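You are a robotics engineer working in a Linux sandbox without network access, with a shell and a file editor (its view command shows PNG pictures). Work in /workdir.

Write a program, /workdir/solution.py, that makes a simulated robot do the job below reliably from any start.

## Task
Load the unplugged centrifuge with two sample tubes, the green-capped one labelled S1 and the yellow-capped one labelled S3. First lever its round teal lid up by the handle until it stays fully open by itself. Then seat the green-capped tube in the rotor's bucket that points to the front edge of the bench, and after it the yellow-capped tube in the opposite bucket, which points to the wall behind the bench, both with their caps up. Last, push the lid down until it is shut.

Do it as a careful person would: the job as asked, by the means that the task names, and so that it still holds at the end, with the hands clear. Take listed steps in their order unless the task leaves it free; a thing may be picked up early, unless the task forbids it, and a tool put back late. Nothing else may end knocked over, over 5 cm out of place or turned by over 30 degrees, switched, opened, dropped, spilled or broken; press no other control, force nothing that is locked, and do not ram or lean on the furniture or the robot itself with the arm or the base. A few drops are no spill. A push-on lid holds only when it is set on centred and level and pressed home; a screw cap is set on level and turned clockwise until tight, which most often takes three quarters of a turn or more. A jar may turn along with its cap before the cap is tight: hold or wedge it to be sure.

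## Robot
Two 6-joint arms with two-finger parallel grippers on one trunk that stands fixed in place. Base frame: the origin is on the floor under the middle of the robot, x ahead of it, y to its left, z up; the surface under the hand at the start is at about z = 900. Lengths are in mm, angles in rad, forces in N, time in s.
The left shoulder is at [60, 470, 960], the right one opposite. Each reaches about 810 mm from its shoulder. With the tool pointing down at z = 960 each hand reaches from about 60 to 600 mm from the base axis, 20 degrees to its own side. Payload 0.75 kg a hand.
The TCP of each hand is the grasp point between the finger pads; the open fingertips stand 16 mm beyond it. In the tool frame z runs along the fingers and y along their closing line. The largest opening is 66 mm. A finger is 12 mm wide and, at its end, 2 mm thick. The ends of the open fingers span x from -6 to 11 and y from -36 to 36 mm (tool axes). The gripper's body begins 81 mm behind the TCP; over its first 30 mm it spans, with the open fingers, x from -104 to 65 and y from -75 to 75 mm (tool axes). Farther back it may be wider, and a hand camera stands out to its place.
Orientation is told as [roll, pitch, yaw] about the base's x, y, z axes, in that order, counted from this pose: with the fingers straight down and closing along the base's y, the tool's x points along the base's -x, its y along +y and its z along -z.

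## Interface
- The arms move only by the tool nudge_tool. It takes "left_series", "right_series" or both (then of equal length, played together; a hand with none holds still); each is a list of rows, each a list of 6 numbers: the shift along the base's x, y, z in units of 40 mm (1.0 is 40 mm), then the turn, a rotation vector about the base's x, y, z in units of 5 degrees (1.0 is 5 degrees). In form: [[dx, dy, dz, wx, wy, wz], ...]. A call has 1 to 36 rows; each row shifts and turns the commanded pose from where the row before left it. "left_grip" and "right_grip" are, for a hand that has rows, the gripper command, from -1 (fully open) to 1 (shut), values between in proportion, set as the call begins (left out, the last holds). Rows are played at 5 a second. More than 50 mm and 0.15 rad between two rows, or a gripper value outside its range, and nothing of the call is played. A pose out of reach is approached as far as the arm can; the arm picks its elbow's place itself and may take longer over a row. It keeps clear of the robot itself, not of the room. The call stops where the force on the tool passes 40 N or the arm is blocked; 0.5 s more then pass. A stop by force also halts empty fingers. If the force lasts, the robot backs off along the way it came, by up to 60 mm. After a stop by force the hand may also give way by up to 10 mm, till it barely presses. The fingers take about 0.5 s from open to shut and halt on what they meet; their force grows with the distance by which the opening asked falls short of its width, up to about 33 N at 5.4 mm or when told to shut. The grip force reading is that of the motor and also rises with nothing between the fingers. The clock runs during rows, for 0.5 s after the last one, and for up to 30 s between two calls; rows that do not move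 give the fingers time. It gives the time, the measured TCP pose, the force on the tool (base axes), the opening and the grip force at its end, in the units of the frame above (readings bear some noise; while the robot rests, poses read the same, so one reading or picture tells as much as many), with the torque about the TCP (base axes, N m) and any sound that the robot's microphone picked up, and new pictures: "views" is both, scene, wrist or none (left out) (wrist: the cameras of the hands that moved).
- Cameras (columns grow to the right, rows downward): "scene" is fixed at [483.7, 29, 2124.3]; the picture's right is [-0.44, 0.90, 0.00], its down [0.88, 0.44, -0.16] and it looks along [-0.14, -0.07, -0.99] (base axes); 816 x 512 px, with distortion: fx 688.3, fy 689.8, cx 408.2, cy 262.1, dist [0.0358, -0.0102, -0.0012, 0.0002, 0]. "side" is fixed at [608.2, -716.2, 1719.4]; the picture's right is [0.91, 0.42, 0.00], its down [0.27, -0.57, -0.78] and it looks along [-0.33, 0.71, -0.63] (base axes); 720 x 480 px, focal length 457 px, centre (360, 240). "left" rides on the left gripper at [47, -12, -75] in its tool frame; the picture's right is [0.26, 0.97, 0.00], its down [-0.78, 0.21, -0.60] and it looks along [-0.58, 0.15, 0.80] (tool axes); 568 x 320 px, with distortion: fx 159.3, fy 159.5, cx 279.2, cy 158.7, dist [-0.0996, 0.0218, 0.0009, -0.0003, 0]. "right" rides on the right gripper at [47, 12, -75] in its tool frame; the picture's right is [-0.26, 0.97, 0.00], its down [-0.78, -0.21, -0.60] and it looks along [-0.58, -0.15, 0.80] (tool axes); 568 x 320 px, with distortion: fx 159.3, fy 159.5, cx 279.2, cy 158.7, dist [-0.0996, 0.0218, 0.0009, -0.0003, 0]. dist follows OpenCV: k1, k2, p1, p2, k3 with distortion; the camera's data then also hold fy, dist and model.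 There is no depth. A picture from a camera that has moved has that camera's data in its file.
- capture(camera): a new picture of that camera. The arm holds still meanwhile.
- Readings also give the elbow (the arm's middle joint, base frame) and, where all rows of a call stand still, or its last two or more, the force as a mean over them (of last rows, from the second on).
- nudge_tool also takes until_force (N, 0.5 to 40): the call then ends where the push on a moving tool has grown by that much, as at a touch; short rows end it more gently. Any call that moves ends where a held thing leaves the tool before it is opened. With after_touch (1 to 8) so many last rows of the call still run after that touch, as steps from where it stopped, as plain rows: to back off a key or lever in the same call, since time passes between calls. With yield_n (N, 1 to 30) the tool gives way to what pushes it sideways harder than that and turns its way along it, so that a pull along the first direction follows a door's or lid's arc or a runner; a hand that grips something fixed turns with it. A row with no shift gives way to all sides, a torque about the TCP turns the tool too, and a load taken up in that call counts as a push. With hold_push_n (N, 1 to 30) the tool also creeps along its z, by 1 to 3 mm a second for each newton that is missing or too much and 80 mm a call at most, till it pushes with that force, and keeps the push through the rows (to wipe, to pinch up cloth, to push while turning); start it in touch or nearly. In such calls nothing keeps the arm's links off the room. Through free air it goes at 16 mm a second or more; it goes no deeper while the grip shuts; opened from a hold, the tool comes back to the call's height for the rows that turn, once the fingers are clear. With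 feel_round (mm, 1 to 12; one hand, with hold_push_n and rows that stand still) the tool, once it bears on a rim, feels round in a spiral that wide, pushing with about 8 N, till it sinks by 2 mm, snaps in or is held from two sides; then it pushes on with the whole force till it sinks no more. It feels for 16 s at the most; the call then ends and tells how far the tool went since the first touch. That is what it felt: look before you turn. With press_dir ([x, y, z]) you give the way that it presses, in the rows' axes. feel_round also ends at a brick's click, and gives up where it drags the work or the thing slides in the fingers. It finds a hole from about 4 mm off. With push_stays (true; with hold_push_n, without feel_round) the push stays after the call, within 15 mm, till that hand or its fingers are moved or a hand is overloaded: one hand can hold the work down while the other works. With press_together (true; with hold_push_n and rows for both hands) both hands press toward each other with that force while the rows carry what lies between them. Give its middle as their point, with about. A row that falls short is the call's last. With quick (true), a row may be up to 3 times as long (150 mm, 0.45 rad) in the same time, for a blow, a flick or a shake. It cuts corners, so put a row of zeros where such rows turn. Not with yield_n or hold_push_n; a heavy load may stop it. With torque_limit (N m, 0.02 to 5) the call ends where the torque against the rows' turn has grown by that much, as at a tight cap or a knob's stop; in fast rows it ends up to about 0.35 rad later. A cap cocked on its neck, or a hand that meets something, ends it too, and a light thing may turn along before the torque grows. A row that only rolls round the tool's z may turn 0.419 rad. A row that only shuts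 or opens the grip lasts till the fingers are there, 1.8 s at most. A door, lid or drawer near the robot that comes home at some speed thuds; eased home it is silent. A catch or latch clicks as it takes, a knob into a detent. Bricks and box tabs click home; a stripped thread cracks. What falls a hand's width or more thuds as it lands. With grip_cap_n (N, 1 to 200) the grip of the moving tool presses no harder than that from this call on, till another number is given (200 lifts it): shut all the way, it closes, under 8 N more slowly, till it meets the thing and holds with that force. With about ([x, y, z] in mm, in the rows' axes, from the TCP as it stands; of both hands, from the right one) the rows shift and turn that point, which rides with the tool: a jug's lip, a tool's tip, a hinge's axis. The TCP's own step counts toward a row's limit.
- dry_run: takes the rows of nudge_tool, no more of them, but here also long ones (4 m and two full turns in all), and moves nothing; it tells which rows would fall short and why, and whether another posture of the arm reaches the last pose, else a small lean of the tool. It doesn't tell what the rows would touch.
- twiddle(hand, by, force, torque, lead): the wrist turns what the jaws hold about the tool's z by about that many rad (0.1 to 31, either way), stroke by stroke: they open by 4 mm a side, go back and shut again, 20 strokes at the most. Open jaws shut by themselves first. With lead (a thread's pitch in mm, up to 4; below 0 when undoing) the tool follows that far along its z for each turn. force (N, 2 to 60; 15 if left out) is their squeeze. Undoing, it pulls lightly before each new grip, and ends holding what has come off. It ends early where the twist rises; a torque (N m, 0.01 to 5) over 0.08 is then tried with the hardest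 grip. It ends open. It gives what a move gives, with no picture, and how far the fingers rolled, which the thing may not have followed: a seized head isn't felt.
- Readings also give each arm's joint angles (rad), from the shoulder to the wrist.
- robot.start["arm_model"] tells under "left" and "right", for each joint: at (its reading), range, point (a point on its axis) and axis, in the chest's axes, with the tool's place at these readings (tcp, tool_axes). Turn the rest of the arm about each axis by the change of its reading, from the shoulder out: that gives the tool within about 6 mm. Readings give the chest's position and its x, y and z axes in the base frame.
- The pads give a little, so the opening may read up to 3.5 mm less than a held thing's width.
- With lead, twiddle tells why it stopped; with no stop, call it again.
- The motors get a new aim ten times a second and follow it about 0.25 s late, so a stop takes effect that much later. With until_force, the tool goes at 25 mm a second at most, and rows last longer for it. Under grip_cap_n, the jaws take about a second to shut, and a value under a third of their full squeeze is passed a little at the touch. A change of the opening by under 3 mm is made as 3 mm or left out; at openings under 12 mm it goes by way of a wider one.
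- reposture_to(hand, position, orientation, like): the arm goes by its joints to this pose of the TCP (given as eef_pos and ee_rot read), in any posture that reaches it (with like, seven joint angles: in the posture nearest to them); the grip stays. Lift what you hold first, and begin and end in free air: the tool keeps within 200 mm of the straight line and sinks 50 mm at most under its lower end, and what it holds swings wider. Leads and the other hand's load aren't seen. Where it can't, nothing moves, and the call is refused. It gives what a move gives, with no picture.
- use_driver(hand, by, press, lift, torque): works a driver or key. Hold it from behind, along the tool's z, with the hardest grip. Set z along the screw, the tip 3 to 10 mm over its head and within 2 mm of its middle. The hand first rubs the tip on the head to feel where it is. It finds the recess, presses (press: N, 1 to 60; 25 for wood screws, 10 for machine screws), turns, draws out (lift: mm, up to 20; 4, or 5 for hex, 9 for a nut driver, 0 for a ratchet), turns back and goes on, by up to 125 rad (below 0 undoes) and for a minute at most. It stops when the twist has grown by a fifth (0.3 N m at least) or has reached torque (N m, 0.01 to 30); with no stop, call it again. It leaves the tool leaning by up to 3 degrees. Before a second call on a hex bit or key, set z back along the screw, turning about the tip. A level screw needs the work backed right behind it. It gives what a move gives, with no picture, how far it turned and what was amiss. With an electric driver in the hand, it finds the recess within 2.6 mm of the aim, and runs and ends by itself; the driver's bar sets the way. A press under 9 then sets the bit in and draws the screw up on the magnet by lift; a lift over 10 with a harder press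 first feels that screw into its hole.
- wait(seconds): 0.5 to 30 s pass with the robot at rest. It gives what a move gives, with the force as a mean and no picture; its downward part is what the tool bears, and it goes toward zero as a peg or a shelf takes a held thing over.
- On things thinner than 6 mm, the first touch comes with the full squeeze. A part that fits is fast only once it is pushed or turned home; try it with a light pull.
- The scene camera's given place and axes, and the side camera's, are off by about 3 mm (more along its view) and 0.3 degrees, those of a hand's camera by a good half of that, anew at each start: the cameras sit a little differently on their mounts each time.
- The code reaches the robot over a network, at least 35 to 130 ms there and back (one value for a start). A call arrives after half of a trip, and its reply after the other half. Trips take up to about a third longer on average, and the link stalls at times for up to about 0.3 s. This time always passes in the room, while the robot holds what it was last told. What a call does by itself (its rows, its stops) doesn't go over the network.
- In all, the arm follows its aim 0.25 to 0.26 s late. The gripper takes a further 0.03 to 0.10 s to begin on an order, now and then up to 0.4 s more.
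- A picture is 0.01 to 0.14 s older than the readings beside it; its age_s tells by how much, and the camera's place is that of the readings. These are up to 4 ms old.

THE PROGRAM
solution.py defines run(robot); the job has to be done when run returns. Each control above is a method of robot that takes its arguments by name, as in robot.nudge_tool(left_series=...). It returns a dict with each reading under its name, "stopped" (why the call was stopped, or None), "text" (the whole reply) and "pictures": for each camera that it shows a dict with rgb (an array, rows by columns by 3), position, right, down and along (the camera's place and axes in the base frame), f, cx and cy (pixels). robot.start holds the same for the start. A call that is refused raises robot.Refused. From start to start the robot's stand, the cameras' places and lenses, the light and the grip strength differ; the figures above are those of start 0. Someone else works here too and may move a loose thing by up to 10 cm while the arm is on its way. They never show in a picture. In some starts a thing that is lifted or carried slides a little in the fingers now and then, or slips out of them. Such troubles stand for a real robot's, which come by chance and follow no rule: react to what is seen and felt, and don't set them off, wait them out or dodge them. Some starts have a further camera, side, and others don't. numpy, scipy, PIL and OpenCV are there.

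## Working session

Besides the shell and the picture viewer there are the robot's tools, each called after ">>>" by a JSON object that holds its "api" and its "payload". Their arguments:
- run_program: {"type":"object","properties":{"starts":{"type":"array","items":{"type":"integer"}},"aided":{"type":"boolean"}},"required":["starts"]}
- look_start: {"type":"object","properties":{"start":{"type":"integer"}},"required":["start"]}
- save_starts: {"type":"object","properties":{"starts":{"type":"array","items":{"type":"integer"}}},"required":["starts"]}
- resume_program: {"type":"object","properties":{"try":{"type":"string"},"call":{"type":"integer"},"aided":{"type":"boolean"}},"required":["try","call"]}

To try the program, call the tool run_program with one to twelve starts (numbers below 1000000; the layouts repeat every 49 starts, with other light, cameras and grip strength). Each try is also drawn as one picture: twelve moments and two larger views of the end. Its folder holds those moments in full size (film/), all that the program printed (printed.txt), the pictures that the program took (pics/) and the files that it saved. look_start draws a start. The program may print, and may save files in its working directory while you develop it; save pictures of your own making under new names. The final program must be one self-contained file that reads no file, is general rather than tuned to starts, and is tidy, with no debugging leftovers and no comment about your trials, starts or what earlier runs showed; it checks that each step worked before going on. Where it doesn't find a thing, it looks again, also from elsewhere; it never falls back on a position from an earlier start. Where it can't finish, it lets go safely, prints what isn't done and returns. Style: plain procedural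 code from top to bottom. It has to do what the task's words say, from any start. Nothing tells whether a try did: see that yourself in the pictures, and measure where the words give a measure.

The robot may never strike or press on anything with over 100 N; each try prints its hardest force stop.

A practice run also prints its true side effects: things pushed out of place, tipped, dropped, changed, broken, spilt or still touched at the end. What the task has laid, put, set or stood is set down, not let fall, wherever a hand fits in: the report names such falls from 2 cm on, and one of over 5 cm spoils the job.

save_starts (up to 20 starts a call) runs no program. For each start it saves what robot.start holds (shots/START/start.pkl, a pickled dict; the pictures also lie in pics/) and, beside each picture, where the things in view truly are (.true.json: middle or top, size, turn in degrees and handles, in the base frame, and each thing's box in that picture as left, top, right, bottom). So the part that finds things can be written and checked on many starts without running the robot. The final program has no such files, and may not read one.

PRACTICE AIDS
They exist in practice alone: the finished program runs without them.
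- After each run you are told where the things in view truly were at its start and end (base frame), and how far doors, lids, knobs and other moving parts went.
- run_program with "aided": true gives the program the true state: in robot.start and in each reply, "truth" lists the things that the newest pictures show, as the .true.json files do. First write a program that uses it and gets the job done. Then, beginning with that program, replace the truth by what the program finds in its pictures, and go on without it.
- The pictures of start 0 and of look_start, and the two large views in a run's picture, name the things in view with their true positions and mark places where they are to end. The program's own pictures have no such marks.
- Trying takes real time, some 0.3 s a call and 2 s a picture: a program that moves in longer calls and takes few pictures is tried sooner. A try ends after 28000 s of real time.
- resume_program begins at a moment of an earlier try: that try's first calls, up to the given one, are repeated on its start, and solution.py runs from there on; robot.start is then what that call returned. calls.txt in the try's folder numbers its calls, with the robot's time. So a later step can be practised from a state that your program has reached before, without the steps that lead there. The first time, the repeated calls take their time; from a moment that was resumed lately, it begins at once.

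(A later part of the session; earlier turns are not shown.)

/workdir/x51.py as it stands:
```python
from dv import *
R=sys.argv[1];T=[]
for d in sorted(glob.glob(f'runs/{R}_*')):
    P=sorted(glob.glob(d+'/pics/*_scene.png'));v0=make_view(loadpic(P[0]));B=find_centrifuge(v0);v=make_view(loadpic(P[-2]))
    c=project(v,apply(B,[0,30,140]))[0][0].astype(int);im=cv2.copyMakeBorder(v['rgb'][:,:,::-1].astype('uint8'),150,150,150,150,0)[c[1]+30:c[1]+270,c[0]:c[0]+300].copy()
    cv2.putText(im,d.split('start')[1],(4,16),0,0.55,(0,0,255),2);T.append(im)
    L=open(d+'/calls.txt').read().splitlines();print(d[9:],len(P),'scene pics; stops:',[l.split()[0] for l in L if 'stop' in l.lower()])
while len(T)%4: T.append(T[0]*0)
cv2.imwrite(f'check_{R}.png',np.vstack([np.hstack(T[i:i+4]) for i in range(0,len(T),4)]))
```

>>> {"api": "run_program", "payload": {"starts": [457710,700033,63816,956893,228127,42317,93122,255353,490024,245005]}}

```text
start 457710: the program ran to its end; ended at 333 s after 165 calls; force stops 0; side effects: none; picture: runs/037_start457710/film.png
truly, at the start (base frame, mm): centrifuge lid middle [590.0, 101.0, 1063.0], turned to -0.0 degrees (shut 0.0, open 100.0); sample tube middle [572.0, -150.0, 938.0], turned -90.0 degrees; sample tube middle [572.0, -270.0, 938.0], turned -90.0 degrees; notebook cover middle [540.0, 550.0, 912.0], turned to -0.0 degrees (shut 0.0, open 175.0); notebook middle [540.0, 550.0, 905.0], turned -90.0 degrees; tube cap middle [543.0, -270.0, 938.0], turned -90.0 degrees; bench centrifuge cord middle [607.0, 378.0, 911.0]
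truly, at the end (base frame, mm): centrifuge lid middle [590.0, 101.0, 1063.0], turned to -0.0 degrees (shut 0.0, open 100.0); sample tube middle [535.0, 100.0, 1012.0], turned -109.0 degrees; left centrifuge bucket top [535.0, 100.0, 980.0], turned 0.0 degrees; sample tube middle [645.0, 100.0, 1012.0], turned -123.0 degrees; notebook cover middle [540.0, 550.0, 912.0], turned to -0.0 degrees (shut 0.0, open 175.0); notebook middle [540.0, 550.0, 905.0], turned -90.0 degrees; bench centrifuge cord middle [607.0, 378.0, 911.0]
truly, parts that move: centrifuge lid turns from 0 (shut) to 100 (open) degrees: -0 at the start, -0 to 99.4 on the way, -0 at the end; notebook cover turns from 0 (shut) to 175 (open) degrees: -0 at the start, -0 to -0 on the way, -0 at the end; centrifuge rotor turns from 0 (shut) to 360 (open) degrees: -0 at the start, -1.1 to -0 on the way, -0.5 at the end; centrifuge mains switch turns from -12 (shut) to 12 (open) degrees: -12 at the start, -12 to -12 on the way, -12 at the end; centrifuge start button slides from 0 (shut) to 3 (open) mm: -0 at the start, -0 to -0 on the way, -0 at the end; centrifuge stop button slides from 0 (shut) to 3 (open) mm: -0 at the start, -0 to -0 on the way, -0 at the end
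Done: both tubes are seated and the lid is shut.

start 700033: the program ran to its end; ended at 315 s after 160 calls; force stops 0; side effects: none; picture: runs/037_start700033/film.png
truly, at the start (base frame, mm): centrifuge lid middle [590.0, 101.0, 1063.0], turned to -0.0 degrees (shut 0.0, open 100.0); sample tube middle [572.0, -150.0, 938.0], turned -90.0 degrees; left centrifuge bucket top [535.0, 100.0, 980.0], turned 0.0 degrees; sample tube middle [572.0, -270.0, 938.0], turned -90.0 degrees; notebook cover middle [540.0, 550.0, 912.0], turned to -0.0 degrees (shut 0.0, open 175.0); notebook middle [540.0, 550.0, 905.0], turned -90.0 degrees; tube cap middle [543.0, -270.0, 938.0], turned -90.0 degrees; bench centrifuge cord middle [607.0, 378.0, 911.0]
truly, at the end (base frame, mm): centrifuge lid middle [590.0, 101.0, 1063.0], turned to -0.0 degrees (shut 0.0, open 100.0); sample tube middle [535.0, 100.0, 1012.0], turned -107.0 degrees; left centrifuge bucket top [535.0, 101.0, 980.0], turned -1.0 degrees; sample tube middle [645.0, 100.0, 1012.0], turned -125.0 degrees; notebook cover middle [540.0, 550.0, 912.0], turned to -0.0 degrees (shut 0.0, open 175.0); notebook middle [540.0, 550.0, 905.0], turned -90.0 degrees; bench centrifuge cord middle [607.0, 378.0, 911.0]
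truly, parts that move: centrifuge lid turns from 0 (shut) to 100 (open) degrees: -0 at the start, -0 to 100 on the way, -0 at the end; notebook cover turns from 0 (shut) to 175 (open) degrees: -0 at the start, -0 to -0 on the way, -0 at the end; centrifuge rotor turns from 0 (shut) to 360 (open) degrees: -0 at the start, -0.9 to 0.8 on the way, -0.9 at the end; centrifuge stop button slides from 0 (shut) to 3 (open) mm: -0 at the start, -0 to -0 on the way, -0 at the end; centrifuge mains switch turns from -12 (shut) to 12 (open) degrees: -12 at the start, -12 to -12 on the way, -12 at the end; centrifuge start button slides from 0 (shut) to 3 (open) mm: -0 at the start, -0 to -0 on the way, -0 at the end
Done: both tubes are seated and the lid is shut.

start 63816: the program ran to its end; ended at 319 s after 154 calls; force stops 0; side effects: none; picture: runs/037_start63816/film.png
truly, at the start (base frame, mm): centrifuge lid middle [440.0, 51.0, 1063.0], turned to -0.0 degrees (shut 0.0, open 100.0); sample tube middle [422.0, -200.0, 938.0], turned -90.0 degrees; left centrifuge bucket top [385.0, 50.0, 980.0], turned 0.0 degrees; sample tube middle [422.0, -320.0, 938.0], turned -90.0 degrees; notebook cover middle [390.0, 500.0, 912.0], turned to -0.0 degrees (shut 0.0, open 175.0); notebook middle [390.0, 500.0, 905.0], turned -90.0 degrees; tube cap middle [393.0, -320.0, 938.0], turned -90.0 degrees; bench centrifuge cord middle [457.0, 328.0, 911.0]; tube stand middle [440.0, -260.0, 915.0], turned -90.0 degrees; marker pen middle [550.0, 500.0, 909.0], turned -90.0 degrees; tube cap middle [393.0, -200.0, 938.0], turned -90.0 degrees
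truly, at the end (base frame, mm): centrifuge lid middle [440.0, 51.0, 1063.0], turned to -0.0 degrees (shut 0.0, open 100.0); sample tube middle [384.0, 49.0, 1012.0], turned -122.0 degrees; sample tube middle [495.0, 49.0, 1012.0], turned -123.0 degrees; notebook cover middle [390.0, 500.0, 912.0], turned to -0.0 degrees (shut 0.0, open 175.0); notebook middle [390.0, 500.0, 905.0], turned -90.0 degrees; tube stand middle [440.0, -260.0, 915.0], turned -90.0 degrees; bench centrifuge cord middle [457.0, 328.0, 911.0]; marker pen middle [550.0, 500.0, 909.0], turned -90.0 degrees
truly, parts that move: centrifuge lid turns from 0 (shut) to 100 (open) degrees: -0 at the start, -0 to 100 on the way, -0 at the end; notebook cover turns from 0 (shut) to 175 (open) degrees: -0 at the start, -0 to -0 on the way, -0 at the end; centrifuge rotor turns from 0 (shut) to 360 (open) degrees: -0 at the start, -0 to 0.6 on the way, 0.1 at the end; centrifuge start button slides from 0 (shut) to 3 (open) mm: -0 at the start, -0 to -0 on the way, -0 at the end; centrifuge stop button slides from 0 (shut) to 3 (open) mm: -0 at the start, -0 to -0 on the way, -0 at the end; centrifuge mains switch turns from -12 (shut) to 12 (open) degrees: -12 at the start, -12 to -12 on the way, -12 at the end; lid lock bolt slides from 0 (shut) to 20 (open) mm: -0 at the start, -0 to -0 on the way, -0 at the end
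Done: both tubes are seated and the lid is shut.

start 956893: the program ran to its end; ended at 346 s after 175 calls; force stops 0; side effects: none; picture: runs/037_start956893/film.png
truly, at the start (base frame, mm): centrifuge lid middle [440.0, 151.0, 1063.0], turned to -0.0 degrees (shut 0.0, open 100.0); sample tube middle [422.0, -100.0, 938.0], turned -90.0 degrees; sample tube middle [422.0, -220.0, 938.0], turned -90.0 degrees; notebook cover middle [390.0, 600.0, 912.0], turned to -0.0 degrees (shut 0.0, open 175.0); bench centrifuge cord middle [457.0, 428.0, 911.0]; notebook middle [390.0, 600.0, 905.0], turned -90.0 degrees; tube cap middle [393.0, -220.0, 938.0], turned -90.0 degrees; marker pen middle [550.0, 600.0, 909.0], turned -90.0 degrees; centrifuge rotor middle [440.0, 150.0, 994.0], turned to -0.0 degrees (shut 0.0, open 360.0); bench centrifuge middle [440.0, 152.0, 976.0], turned 0.0 degrees; gas manifold middle [622.0, -615.0, 994.0], turned -90.0 degrees; tube stand middle [440.0, -160.0, 915.0], turned -90.0 degrees; vial head middle [669.0, -583.0, 998.0], turned -90.0 degrees; vial head middle [661.0, -646.0, 1000.0], turned -90.0 degrees; glass vial middle [670.0, -584.0, 958.0], turned -90.0 degrees; tube cap middle [393.0, -100.0, 938.0], turned -90.0 degrees
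truly, at the end (base frame, mm): centrifuge lid middle [440.0, 151.0, 1063.0], turned to -0.0 degrees (shut 0.0, open 100.0); sample tube middle [385.0, 151.0, 1012.0], turned -108.0 degrees; sample tube middle [496.0, 150.0, 1012.0], turned -101.0 degrees; notebook cover middle [390.0, 600.0, 912.0], turned to -0.0 degrees (shut 0.0, open 175.0); bench centrifuge cord middle [457.0, 428.0, 911.0]; notebook middle [390.0, 600.0, 905.0], turned -90.0 degrees; tube cap middle [385.0, 151.0, 1042.0], turned -108.0 degrees; gas manifold middle [622.0, -615.0, 994.0], turned -90.0 degrees; centrifuge rotor middle [440.0, 150.0, 994.0], turned to 0.1 degrees (shut 0.0, open 360.0); tube cap middle [496.0, 150.0, 1042.0], turned -101.0 degrees; tube stand middle [440.0, -160.0, 915.0], turned -90.0 degrees; marker pen middle [550.0, 600.0, 909.0], turned -90.0 degrees; vial head middle [669.0, -583.0, 998.0], turned -90.0 degrees; vial head middle [661.0, -646.0, 1000.0], turned -90.0 degrees; bench centrifuge middle [440.0, 152.0, 976.0], turned 0.0 degrees; glass vial middle [670.0, -584.0, 958.0], turned -90.0 degrees
truly, parts that move: centrifuge lid turns from 0 (shut) to 100 (open) degrees: -0 at the start, -0 to 99.8 on the way, -0 at the end; notebook cover turns from 0 (shut) to 175 (open) degrees: -0 at the start, -0 to -0 on the way, -0 at the end; centrifuge rotor turns from 0 (shut) to 360 (open) degrees: -0 at the start, -0.2 to 0.1 on the way, 0.1 at the end; centrifuge start button slides from 0 (shut) to 3 (open) mm: -0 at the start, -0 to -0 on the way, -0 at the end; centrifuge mains switch turns from -12 (shut) to 12 (open) degrees: -12 at the start, -12 to -12 on the way, -12 at the end; centrifuge stop button slides from 0 (shut) to 3 (open) mm: -0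 at the start, -0 to -0 on the way, -0 at the end; lid lock bolt slides from 0 (shut) to 20 (open) mm: -0 at the start, -0 to -0 on the way, -0 at the end
Done: both tubes are seated and the lid is shut.

start 228127: the program ran to its end; ended at 348 s after 176 calls; force stops 0; side effects: none; picture: runs/037_start228127/film.png
truly, at the start (base frame, mm): centrifuge lid middle [540.0, 51.0, 1063.0], turned to -0.0 degrees (shut 0.0, open 100.0); sample tube middle [522.0, -200.0, 938.0], turned -90.0 degrees; sample tube middle [522.0, -320.0, 938.0], turned -90.0 degrees; notebook cover middle [490.0, 500.0, 912.0], turned to -0.0 degrees (shut 0.0, open 175.0); notebook middle [490.0, 500.0, 905.0], turned -90.0 degrees; tube cap middle [493.0, -320.0, 938.0], turned -90.0 degrees; bench centrifuge cord middle [557.0, 328.0, 911.0]; tube cap middle [493.0, -200.0, 938.0], turned -90.0 degrees; tube stand middle [540.0, -260.0, 915.0], turned -90.0 degrees; marker pen middle [650.0, 500.0, 909.0], turned -90.0 degrees
truly, at the end (base frame, mm): centrifuge lid middle [540.0, 51.0, 1063.0], turned to -0.0 degrees (shut 0.0, open 100.0); sample tube middle [484.0, 50.0, 1012.0], turned -108.0 degrees; left centrifuge bucket top [485.0, 51.0, 980.0], turned -1.0 degrees; sample tube middle [595.0, 50.0, 1012.0], turned -124.0 degrees; notebook cover middle [490.0, 500.0, 912.0], turned to -0.0 degrees (shut 0.0, open 175.0); notebook middle [490.0, 500.0, 905.0], turned -90.0 degrees; tube stand middle [540.0, -260.0, 915.0], turned -90.0 degrees; bench centrifuge cord middle [557.0, 328.0, 911.0]
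truly, parts that move: centrifuge lid turns from 0 (shut) to 100 (open) degrees: -0 at the start, -0 to 99.9 on the way, -0 at the end; notebook cover turns from 0 (shut) to 175 (open) degrees: -0 at the start, -0 to -0 on the way, -0 at the end; centrifuge rotor turns from 0 (shut) to 360 (open) degrees: -0 at the start, -0.6 to -0 on the way, -0.6 at the end; centrifuge mains switch turns from -12 (shut) to 12 (open) degrees: -12 at the start, -12 to -12 on the way, -12 at the end; lid lock bolt slides from 0 (shut) to 20 (open) mm: -0 at the start, -0 to -0 on the way, -0 at the end; centrifuge start button slides from 0 (shut) to 3 (open) mm: -0 at the start, -0 to -0 on the way, -0 at the end; centrifuge stop button slides from 0 (shut) to 3 (open) mm: -0 at the start, -0 to -0 on the way, -0 at the end
Done: both tubes are seated and the lid is shut.

start 42317: the program ran to its end; ended at 362 s after 192 calls; force stops 1, the hardest at 40 N; side effects: none; picture: runs/037_start42317/film.png
truly, at the start (base frame, mm): centrifuge lid middle [540.0, 51.0, 1063.0], turned to -0.0 degrees (shut 0.0, open 100.0); sample tube middle [522.0, -200.0, 938.0], turned -90.0 degrees; sample tube middle [522.0, -320.0, 938.0], turned -90.0 degrees; notebook cover middle [490.0, 500.0, 912.0], turned to -0.0 degrees (shut 0.0, open 175.0); notebook middle [490.0, 500.0, 905.0], turned -90.0 degrees; tube cap middle [493.0, -320.0, 938.0], turned -90.0 degrees; bench centrifuge cord middle [557.0, 328.0, 911.0]; tube cap middle [493.0, -200.0, 938.0], turned -90.0 degrees; tube stand middle [540.0, -260.0, 915.0], turned -90.0 degrees; marker pen middle [650.0, 500.0, 909.0], turned -90.0 degrees
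truly, at the end (base frame, mm): centrifuge lid middle [540.0, 51.0, 1063.0], turned to -0.0 degrees (shut 0.0, open 100.0); sample tube middle [485.0, 50.0, 1012.0], turned -121.0 degrees; left centrifuge bucket top [485.0, 50.0, 980.0], turned 0.0 degrees; sample tube middle [596.0, 50.0, 1012.0], turned -123.0 degrees; notebook cover middle [490.0, 500.0, 912.0], turned to -0.0 degrees (shut 0.0, open 175.0); notebook middle [490.0, 500.0, 905.0], turned -90.0 degrees; tube stand middle [540.0, -260.0, 915.0], turned -90.0 degrees; bench centrifuge cord middle [557.0, 327.0, 911.0]
truly, parts that move: centrifuge lid turns from 0 (shut) to 100 (open) degrees: -0 at the start, -0 to 100 on the way, -0 at the end; notebook cover turns from 0 (shut) to 175 (open) degrees: -0 at the start, -0 to -0 on the way, -0 at the end; centrifuge rotor turns from 0 (shut) to 360 (open) degrees: -0 at the start, -0.9 to 1.1 on the way, 0.2 at the end; centrifuge start button slides from 0 (shut) to 3 (open) mm: -0 at the start, -0 to -0 on the way, -0 at the end; centrifuge stop button slides from 0 (shut) to 3 (open) mm: -0 at the start, -0 to -0 on the way, -0 at the end; centrifuge mains switch turns from -12 (shut) to 12 (open) degrees: -12 at the start, -12 to -12 on the way, -12 at the end
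Done: both tubes are seated and the lid is shut.

start 93122: the program ran to its end; ended at 330 s after 161 calls; force stops 0; side effects: none; picture: runs/037_start93122/film.png
truly, at the start (base frame, mm): centrifuge lid middle [540.0, 51.0, 1063.0], turned to -0.0 degrees (shut 0.0, open 100.0); sample tube middle [522.0, -200.0, 938.0], turned -90.0 degrees; left centrifuge bucket top [485.0, 50.0, 980.0], turned 0.0 degrees; sample tube middle [522.0, -320.0, 938.0], turned -90.0 degrees; notebook cover middle [490.0, 500.0, 912.0], turned to -0.0 degrees (shut 0.0, open 175.0); notebook middle [490.0, 500.0, 905.0], turned -90.0 degrees; tube cap middle [493.0, -320.0, 938.0], turned -90.0 degrees; bench centrifuge cord middle [557.0, 328.0, 911.0]; tube cap middle [493.0, -200.0, 938.0], turned -90.0 degrees; tube stand middle [540.0, -260.0, 915.0], turned -90.0 degrees; marker pen middle [650.0, 500.0, 909.0], turned -90.0 degrees
truly, at the end (base frame, mm): centrifuge lid middle [540.0, 51.0, 1063.0], turned to -0.0 degrees (shut 0.0, open 100.0); sample tube middle [485.0, 51.0, 1012.0], turned -126.0 degrees; left centrifuge bucket top [485.0, 50.0, 980.0], turned 0.0 degrees; sample tube middle [595.0, 49.0, 1012.0], turned -123.0 degrees; notebook cover middle [490.0, 500.0, 912.0], turned to -0.0 degrees (shut 0.0, open 175.0); notebook middle [490.0, 500.0, 905.0], turned -90.0 degrees; tube stand middle [540.0, -263.0, 915.0], turned -90.0 degrees; bench centrifuge cord middle [557.0, 328.0, 911.0]
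truly, parts that move: centrifuge lid turns from 0 (shut) to 100 (open) degrees: -0 at the start, -0 to 99.5 on the way, -0 at the end; notebook cover turns from 0 (shut) to 175 (open) degrees: -0 at the start, -0 to -0 on the way, -0 at the end; centrifuge rotor turns from 0 (shut) to 360 (open) degrees: -0 at the start, -0.5 to -0 on the way, -0.4 at the end; centrifuge start button slides from 0 (shut) to 3 (open) mm: -0 at the start, -0 to -0 on the way, -0 at the end; centrifuge stop button slides from 0 (shut) to 3 (open) mm: -0 at the start, -0 to -0 on the way, -0 at the end; centrifuge mains switch turns from -12 (shut) to 12 (open) degrees: -12 at the start, -12 to -12 on the way, -12 at the end; lid lock bolt slides from 0 (shut) to 20 (open) mm: -0 at the start, -0 to -0 on the way, -0 at the end
Done: both tubes are seated and the lid is shut.

start 255353: the program ran to its end; ended at 349 s after 175 calls; force stops 0; side effects: none; picture: runs/037_start255353/film.png
truly, at the start (base frame, mm): centrifuge lid middle [540.0, 51.0, 1063.0], turned to -0.0 degrees (shut 0.0, open 100.0); sample tube middle [522.0, -200.0, 938.0], turned -90.0 degrees; left centrifuge bucket top [485.0, 50.0, 980.0], turned 0.0 degrees; sample tube middle [522.0, -320.0, 938.0], turned -90.0 degrees; notebook cover middle [490.0, 500.0, 912.0], turned to -0.0 degrees (shut 0.0, open 175.0); notebook middle [490.0, 500.0, 905.0], turned -90.0 degrees; tube cap middle [493.0, -320.0, 938.0], turned -90.0 degrees; bench centrifuge cord middle [557.0, 328.0, 911.0]; tube cap middle [493.0, -200.0, 938.0], turned -90.0 degrees; tube stand middle [540.0, -260.0, 915.0], turned -90.0 degrees; marker pen middle [650.0, 500.0, 909.0], turned -90.0 degrees
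truly, at the end (base frame, mm): centrifuge lid middle [540.0, 51.0, 1063.0], turned to -0.0 degrees (shut 0.0, open 100.0); sample tube middle [485.0, 52.0, 1012.0], turned -120.0 degrees; left centrifuge bucket top [485.0, 51.0, 980.0], turned -1.0 degrees; sample tube middle [596.0, 49.0, 1012.0], turned -122.0 degrees; notebook cover middle [490.0, 500.0, 912.0], turned to -0.0 degrees (shut 0.0, open 175.0); notebook middle [490.0, 500.0, 905.0], turned -90.0 degrees; tube stand middle [540.0, -260.0, 915.0], turned -90.0 degrees; bench centrifuge cord middle [557.0, 328.0, 911.0]
truly, parts that move: centrifuge lid turns from 0 (shut) to 100 (open) degrees: -0 at the start, -0 to 100 on the way, -0 at the end; notebook cover turns from 0 (shut) to 175 (open) degrees: -0 at the start, -0 to -0 on the way, -0 at the end; centrifuge rotor turns from 0 (shut) to 360 (open) degrees: -0 at the start, -1.3 to -0 on the way, -1.3 at the end; centrifuge start button slides from 0 (shut) to 3 (open) mm: -0 at the start, -0 to -0 on the way, -0 at the end; centrifuge stop button slides from 0 (shut) to 3 (open) mm: -0 at the start, -0 to -0 on the way, -0 at the end; centrifuge mains switch turns from -12 (shut) to 12 (open) degrees: -12 at the start, -12 to -12 on the way, -12 at the end; lid lock bolt slides from 0 (shut) to 20 (open) mm: -0 at the start, -0 to -0 on the way, -0 at the end
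Done: both tubes are seated and the lid is shut.

start 490024: the program ran to its end; ended at 339 s after 178 calls; force stops 0; side effects: none; picture: runs/037_start490024/film.png
truly, at the start (base frame, mm): centrifuge lid middle [540.0, 51.0, 1063.0], turned to -0.0 degrees (shut 0.0, open 100.0); sample tube middle [522.0, -200.0, 938.0], turned -90.0 degrees; sample tube middle [522.0, -320.0, 938.0], turned -90.0 degrees; notebook cover middle [490.0, 500.0, 912.0], turned to -0.0 degrees (shut 0.0, open 175.0); notebook middle [490.0, 500.0, 905.0], turned -90.0 degrees; tube cap middle [493.0, -320.0, 938.0], turned -90.0 degrees; bench centrifuge cord middle [557.0, 328.0, 911.0]; tube cap middle [493.0, -200.0, 938.0], turned -90.0 degrees; tube stand middle [540.0, -260.0, 915.0], turned -90.0 degrees; marker pen middle [650.0, 500.0, 909.0], turned -90.0 degrees
truly, at the end (base frame, mm): centrifuge lid middle [540.0, 51.0, 1063.0], turned to -0.0 degrees (shut 0.0, open 100.0); sample tube middle [485.0, 49.0, 1012.0], turned -119.0 degrees; left centrifuge bucket top [485.0, 50.0, 980.0], turned 0.0 degrees; sample tube middle [595.0, 50.0, 1012.0], turned -122.0 degrees; notebook cover middle [490.0, 500.0, 912.0], turned to -0.0 degrees (shut 0.0, open 175.0); notebook middle [490.0, 500.0, 905.0], turned -90.0 degrees; tube stand middle [540.0, -260.0, 915.0], turned -90.0 degrees; bench centrifuge cord middle [557.0, 328.0, 911.0]
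truly, parts that move: centrifuge lid turns from 0 (shut) to 100 (open) degrees: -0 at the start, -0 to 100 on the way, -0 at the end; notebook cover turns from 0 (shut) to 175 (open) degrees: -0 at the start, -0 to -0 on the way, -0 at the end; centrifuge rotor turns from 0 (shut) to 360 (open) degrees: -0 at the start, -0 to 1.3 on the way, 0.4 at the end; centrifuge start button slides from 0 (shut) to 3 (open) mm: -0 at the start, -0 to -0 on the way, -0 at the end; centrifuge stop button slides from 0 (shut) to 3 (open) mm: -0 at the start, -0 to -0 on the way, -0 at the end; centrifuge mains switch turns from -12 (shut) to 12 (open) degrees: -12 at the start, -12 to -12 on the way, -12 at the end; lid lock bolt slides from 0 (shut) to 20 (open) mm: -0 at the start, -0 to -0 on the way, -0 at the end
Done: both tubes are seated and the lid is shut.

start 245005: the program ran to its end; ended at 320 s after 162 calls; force stops 0; side effects: none; picture: runs/037_start245005/film.png
truly, at the start (base frame, mm): centrifuge lid middle [540.0, 51.0, 1063.0], turned to -0.0 degrees (shut 0.0, open 100.0); sample tube middle [522.0, -200.0, 938.0], turned -90.0 degrees; left centrifuge bucket top [485.0, 50.0, 980.0], turned 0.0 degrees; sample tube middle [522.0, -320.0, 938.0], turned -90.0 degrees; notebook cover middle [490.0, 500.0, 912.0], turned to -0.0 degrees (shut 0.0, open 175.0); notebook middle [490.0, 500.0, 905.0], turned -90.0 degrees; tube cap middle [493.0, -320.0, 938.0], turned -90.0 degrees; bench centrifuge cord middle [557.0, 328.0, 911.0]; tube cap middle [493.0, -200.0, 938.0], turned -90.0 degrees; tube stand middle [540.0, -260.0, 915.0], turned -90.0 degrees; marker pen middle [650.0, 500.0, 909.0], turned -90.0 degrees
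truly, at the end (base frame, mm): centrifuge lid middle [540.0, 51.0, 1063.0], turned to -0.0 degrees (shut 0.0, open 100.0); sample tube middle [485.0, 51.0, 1012.0], turned -111.0 degrees; left centrifuge bucket top [485.0, 51.0, 980.0], turned -1.0 degrees; sample tube middle [595.0, 49.0, 1012.0], turned -94.0 degrees; notebook cover middle [490.0, 500.0, 912.0], turned to -0.0 degrees (shut 0.0, open 175.0); notebook middle [490.0, 500.0, 905.0], turned -90.0 degrees; tube stand middle [540.0, -260.0, 915.0], turned -90.0 degrees; bench centrifuge cord middle [557.0, 328.0, 911.0]
truly, parts that move: centrifuge lid turns from 0 (shut) to 100 (open) degrees: -0 at the start, -0 to 100 on the way, -0 at the end; notebook cover turns from 0 (shut) to 175 (open) degrees: -0 at the start, -0 to -0 on the way, -0 at the end; centrifuge start button slides from 0 (shut) to 3 (open) mm: -0 at the start, -0 to -0 on the way, -0 at the end; centrifuge stop button slides from 0 (shut) to 3 (open) mm: -0 at the start, -0 to -0 on the way, -0 at the end; centrifuge mains switch turns from -12 (shut) to 12 (open) degrees: -12 at the start, -12 to -12 on the way, -12 at the end; centrifuge rotor turns from 0 (shut) to 360 (open) degrees: 0 at the start, -1.2 to 0.1 on the way, -1 at the end; lid lock bolt slides from 0 (shut) to 20 (open) mm: -0 at the start, -0 to -0 on the way, -0 at the end
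Done: both tubes are seated and the lid is shut.
```

```bash
cd /workdir && cmp solution.py final_036.py && echo same && python x51.py 037 | cut -d';' -f1 | tr '\n' ';'; echo; for d in runs/034_* runs/035_*; do echo $d $(grep -c "CHAOS drop" $d/printed.txt) $(grep -h -o -E "^Done|^Not done" $d/printed.txt); done
```

```text
same
start228127 12 scene pics;start245005 11 scene pics;start255353 11 scene pics;start42317 10 scene pics;start457710 11 scene pics;start490024 11 scene pics;start63816 10 scene pics;start700033 11 scene pics;start93122 10 scene pics;start956893 12 scene pics;
runs/034_start1 1 Done
runs/034_start3 2 Done
runs/034_start4 0 Done
runs/034_start5 1 Not done
runs/034_start8 2 Not done
runs/035_start19 1 Not done
runs/035_start2 1 Not done
runs/035_start5 1 Not done
runs/035_start7 1 Done
```

View /workdir/check_037.png

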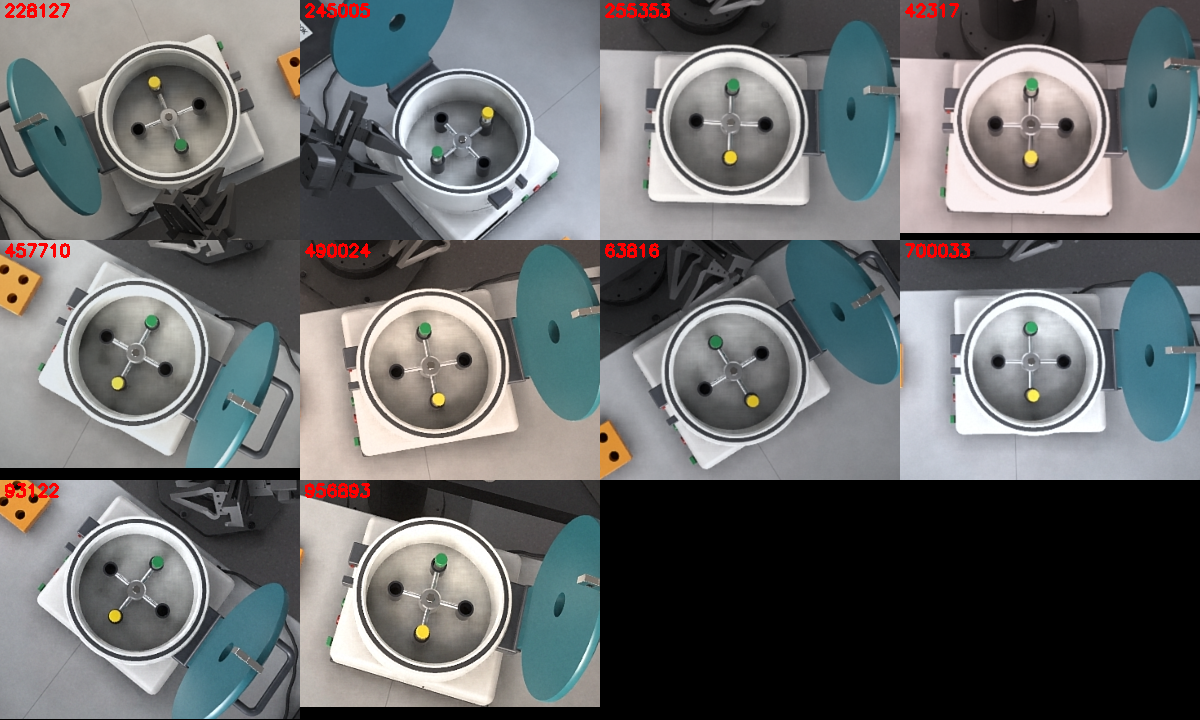

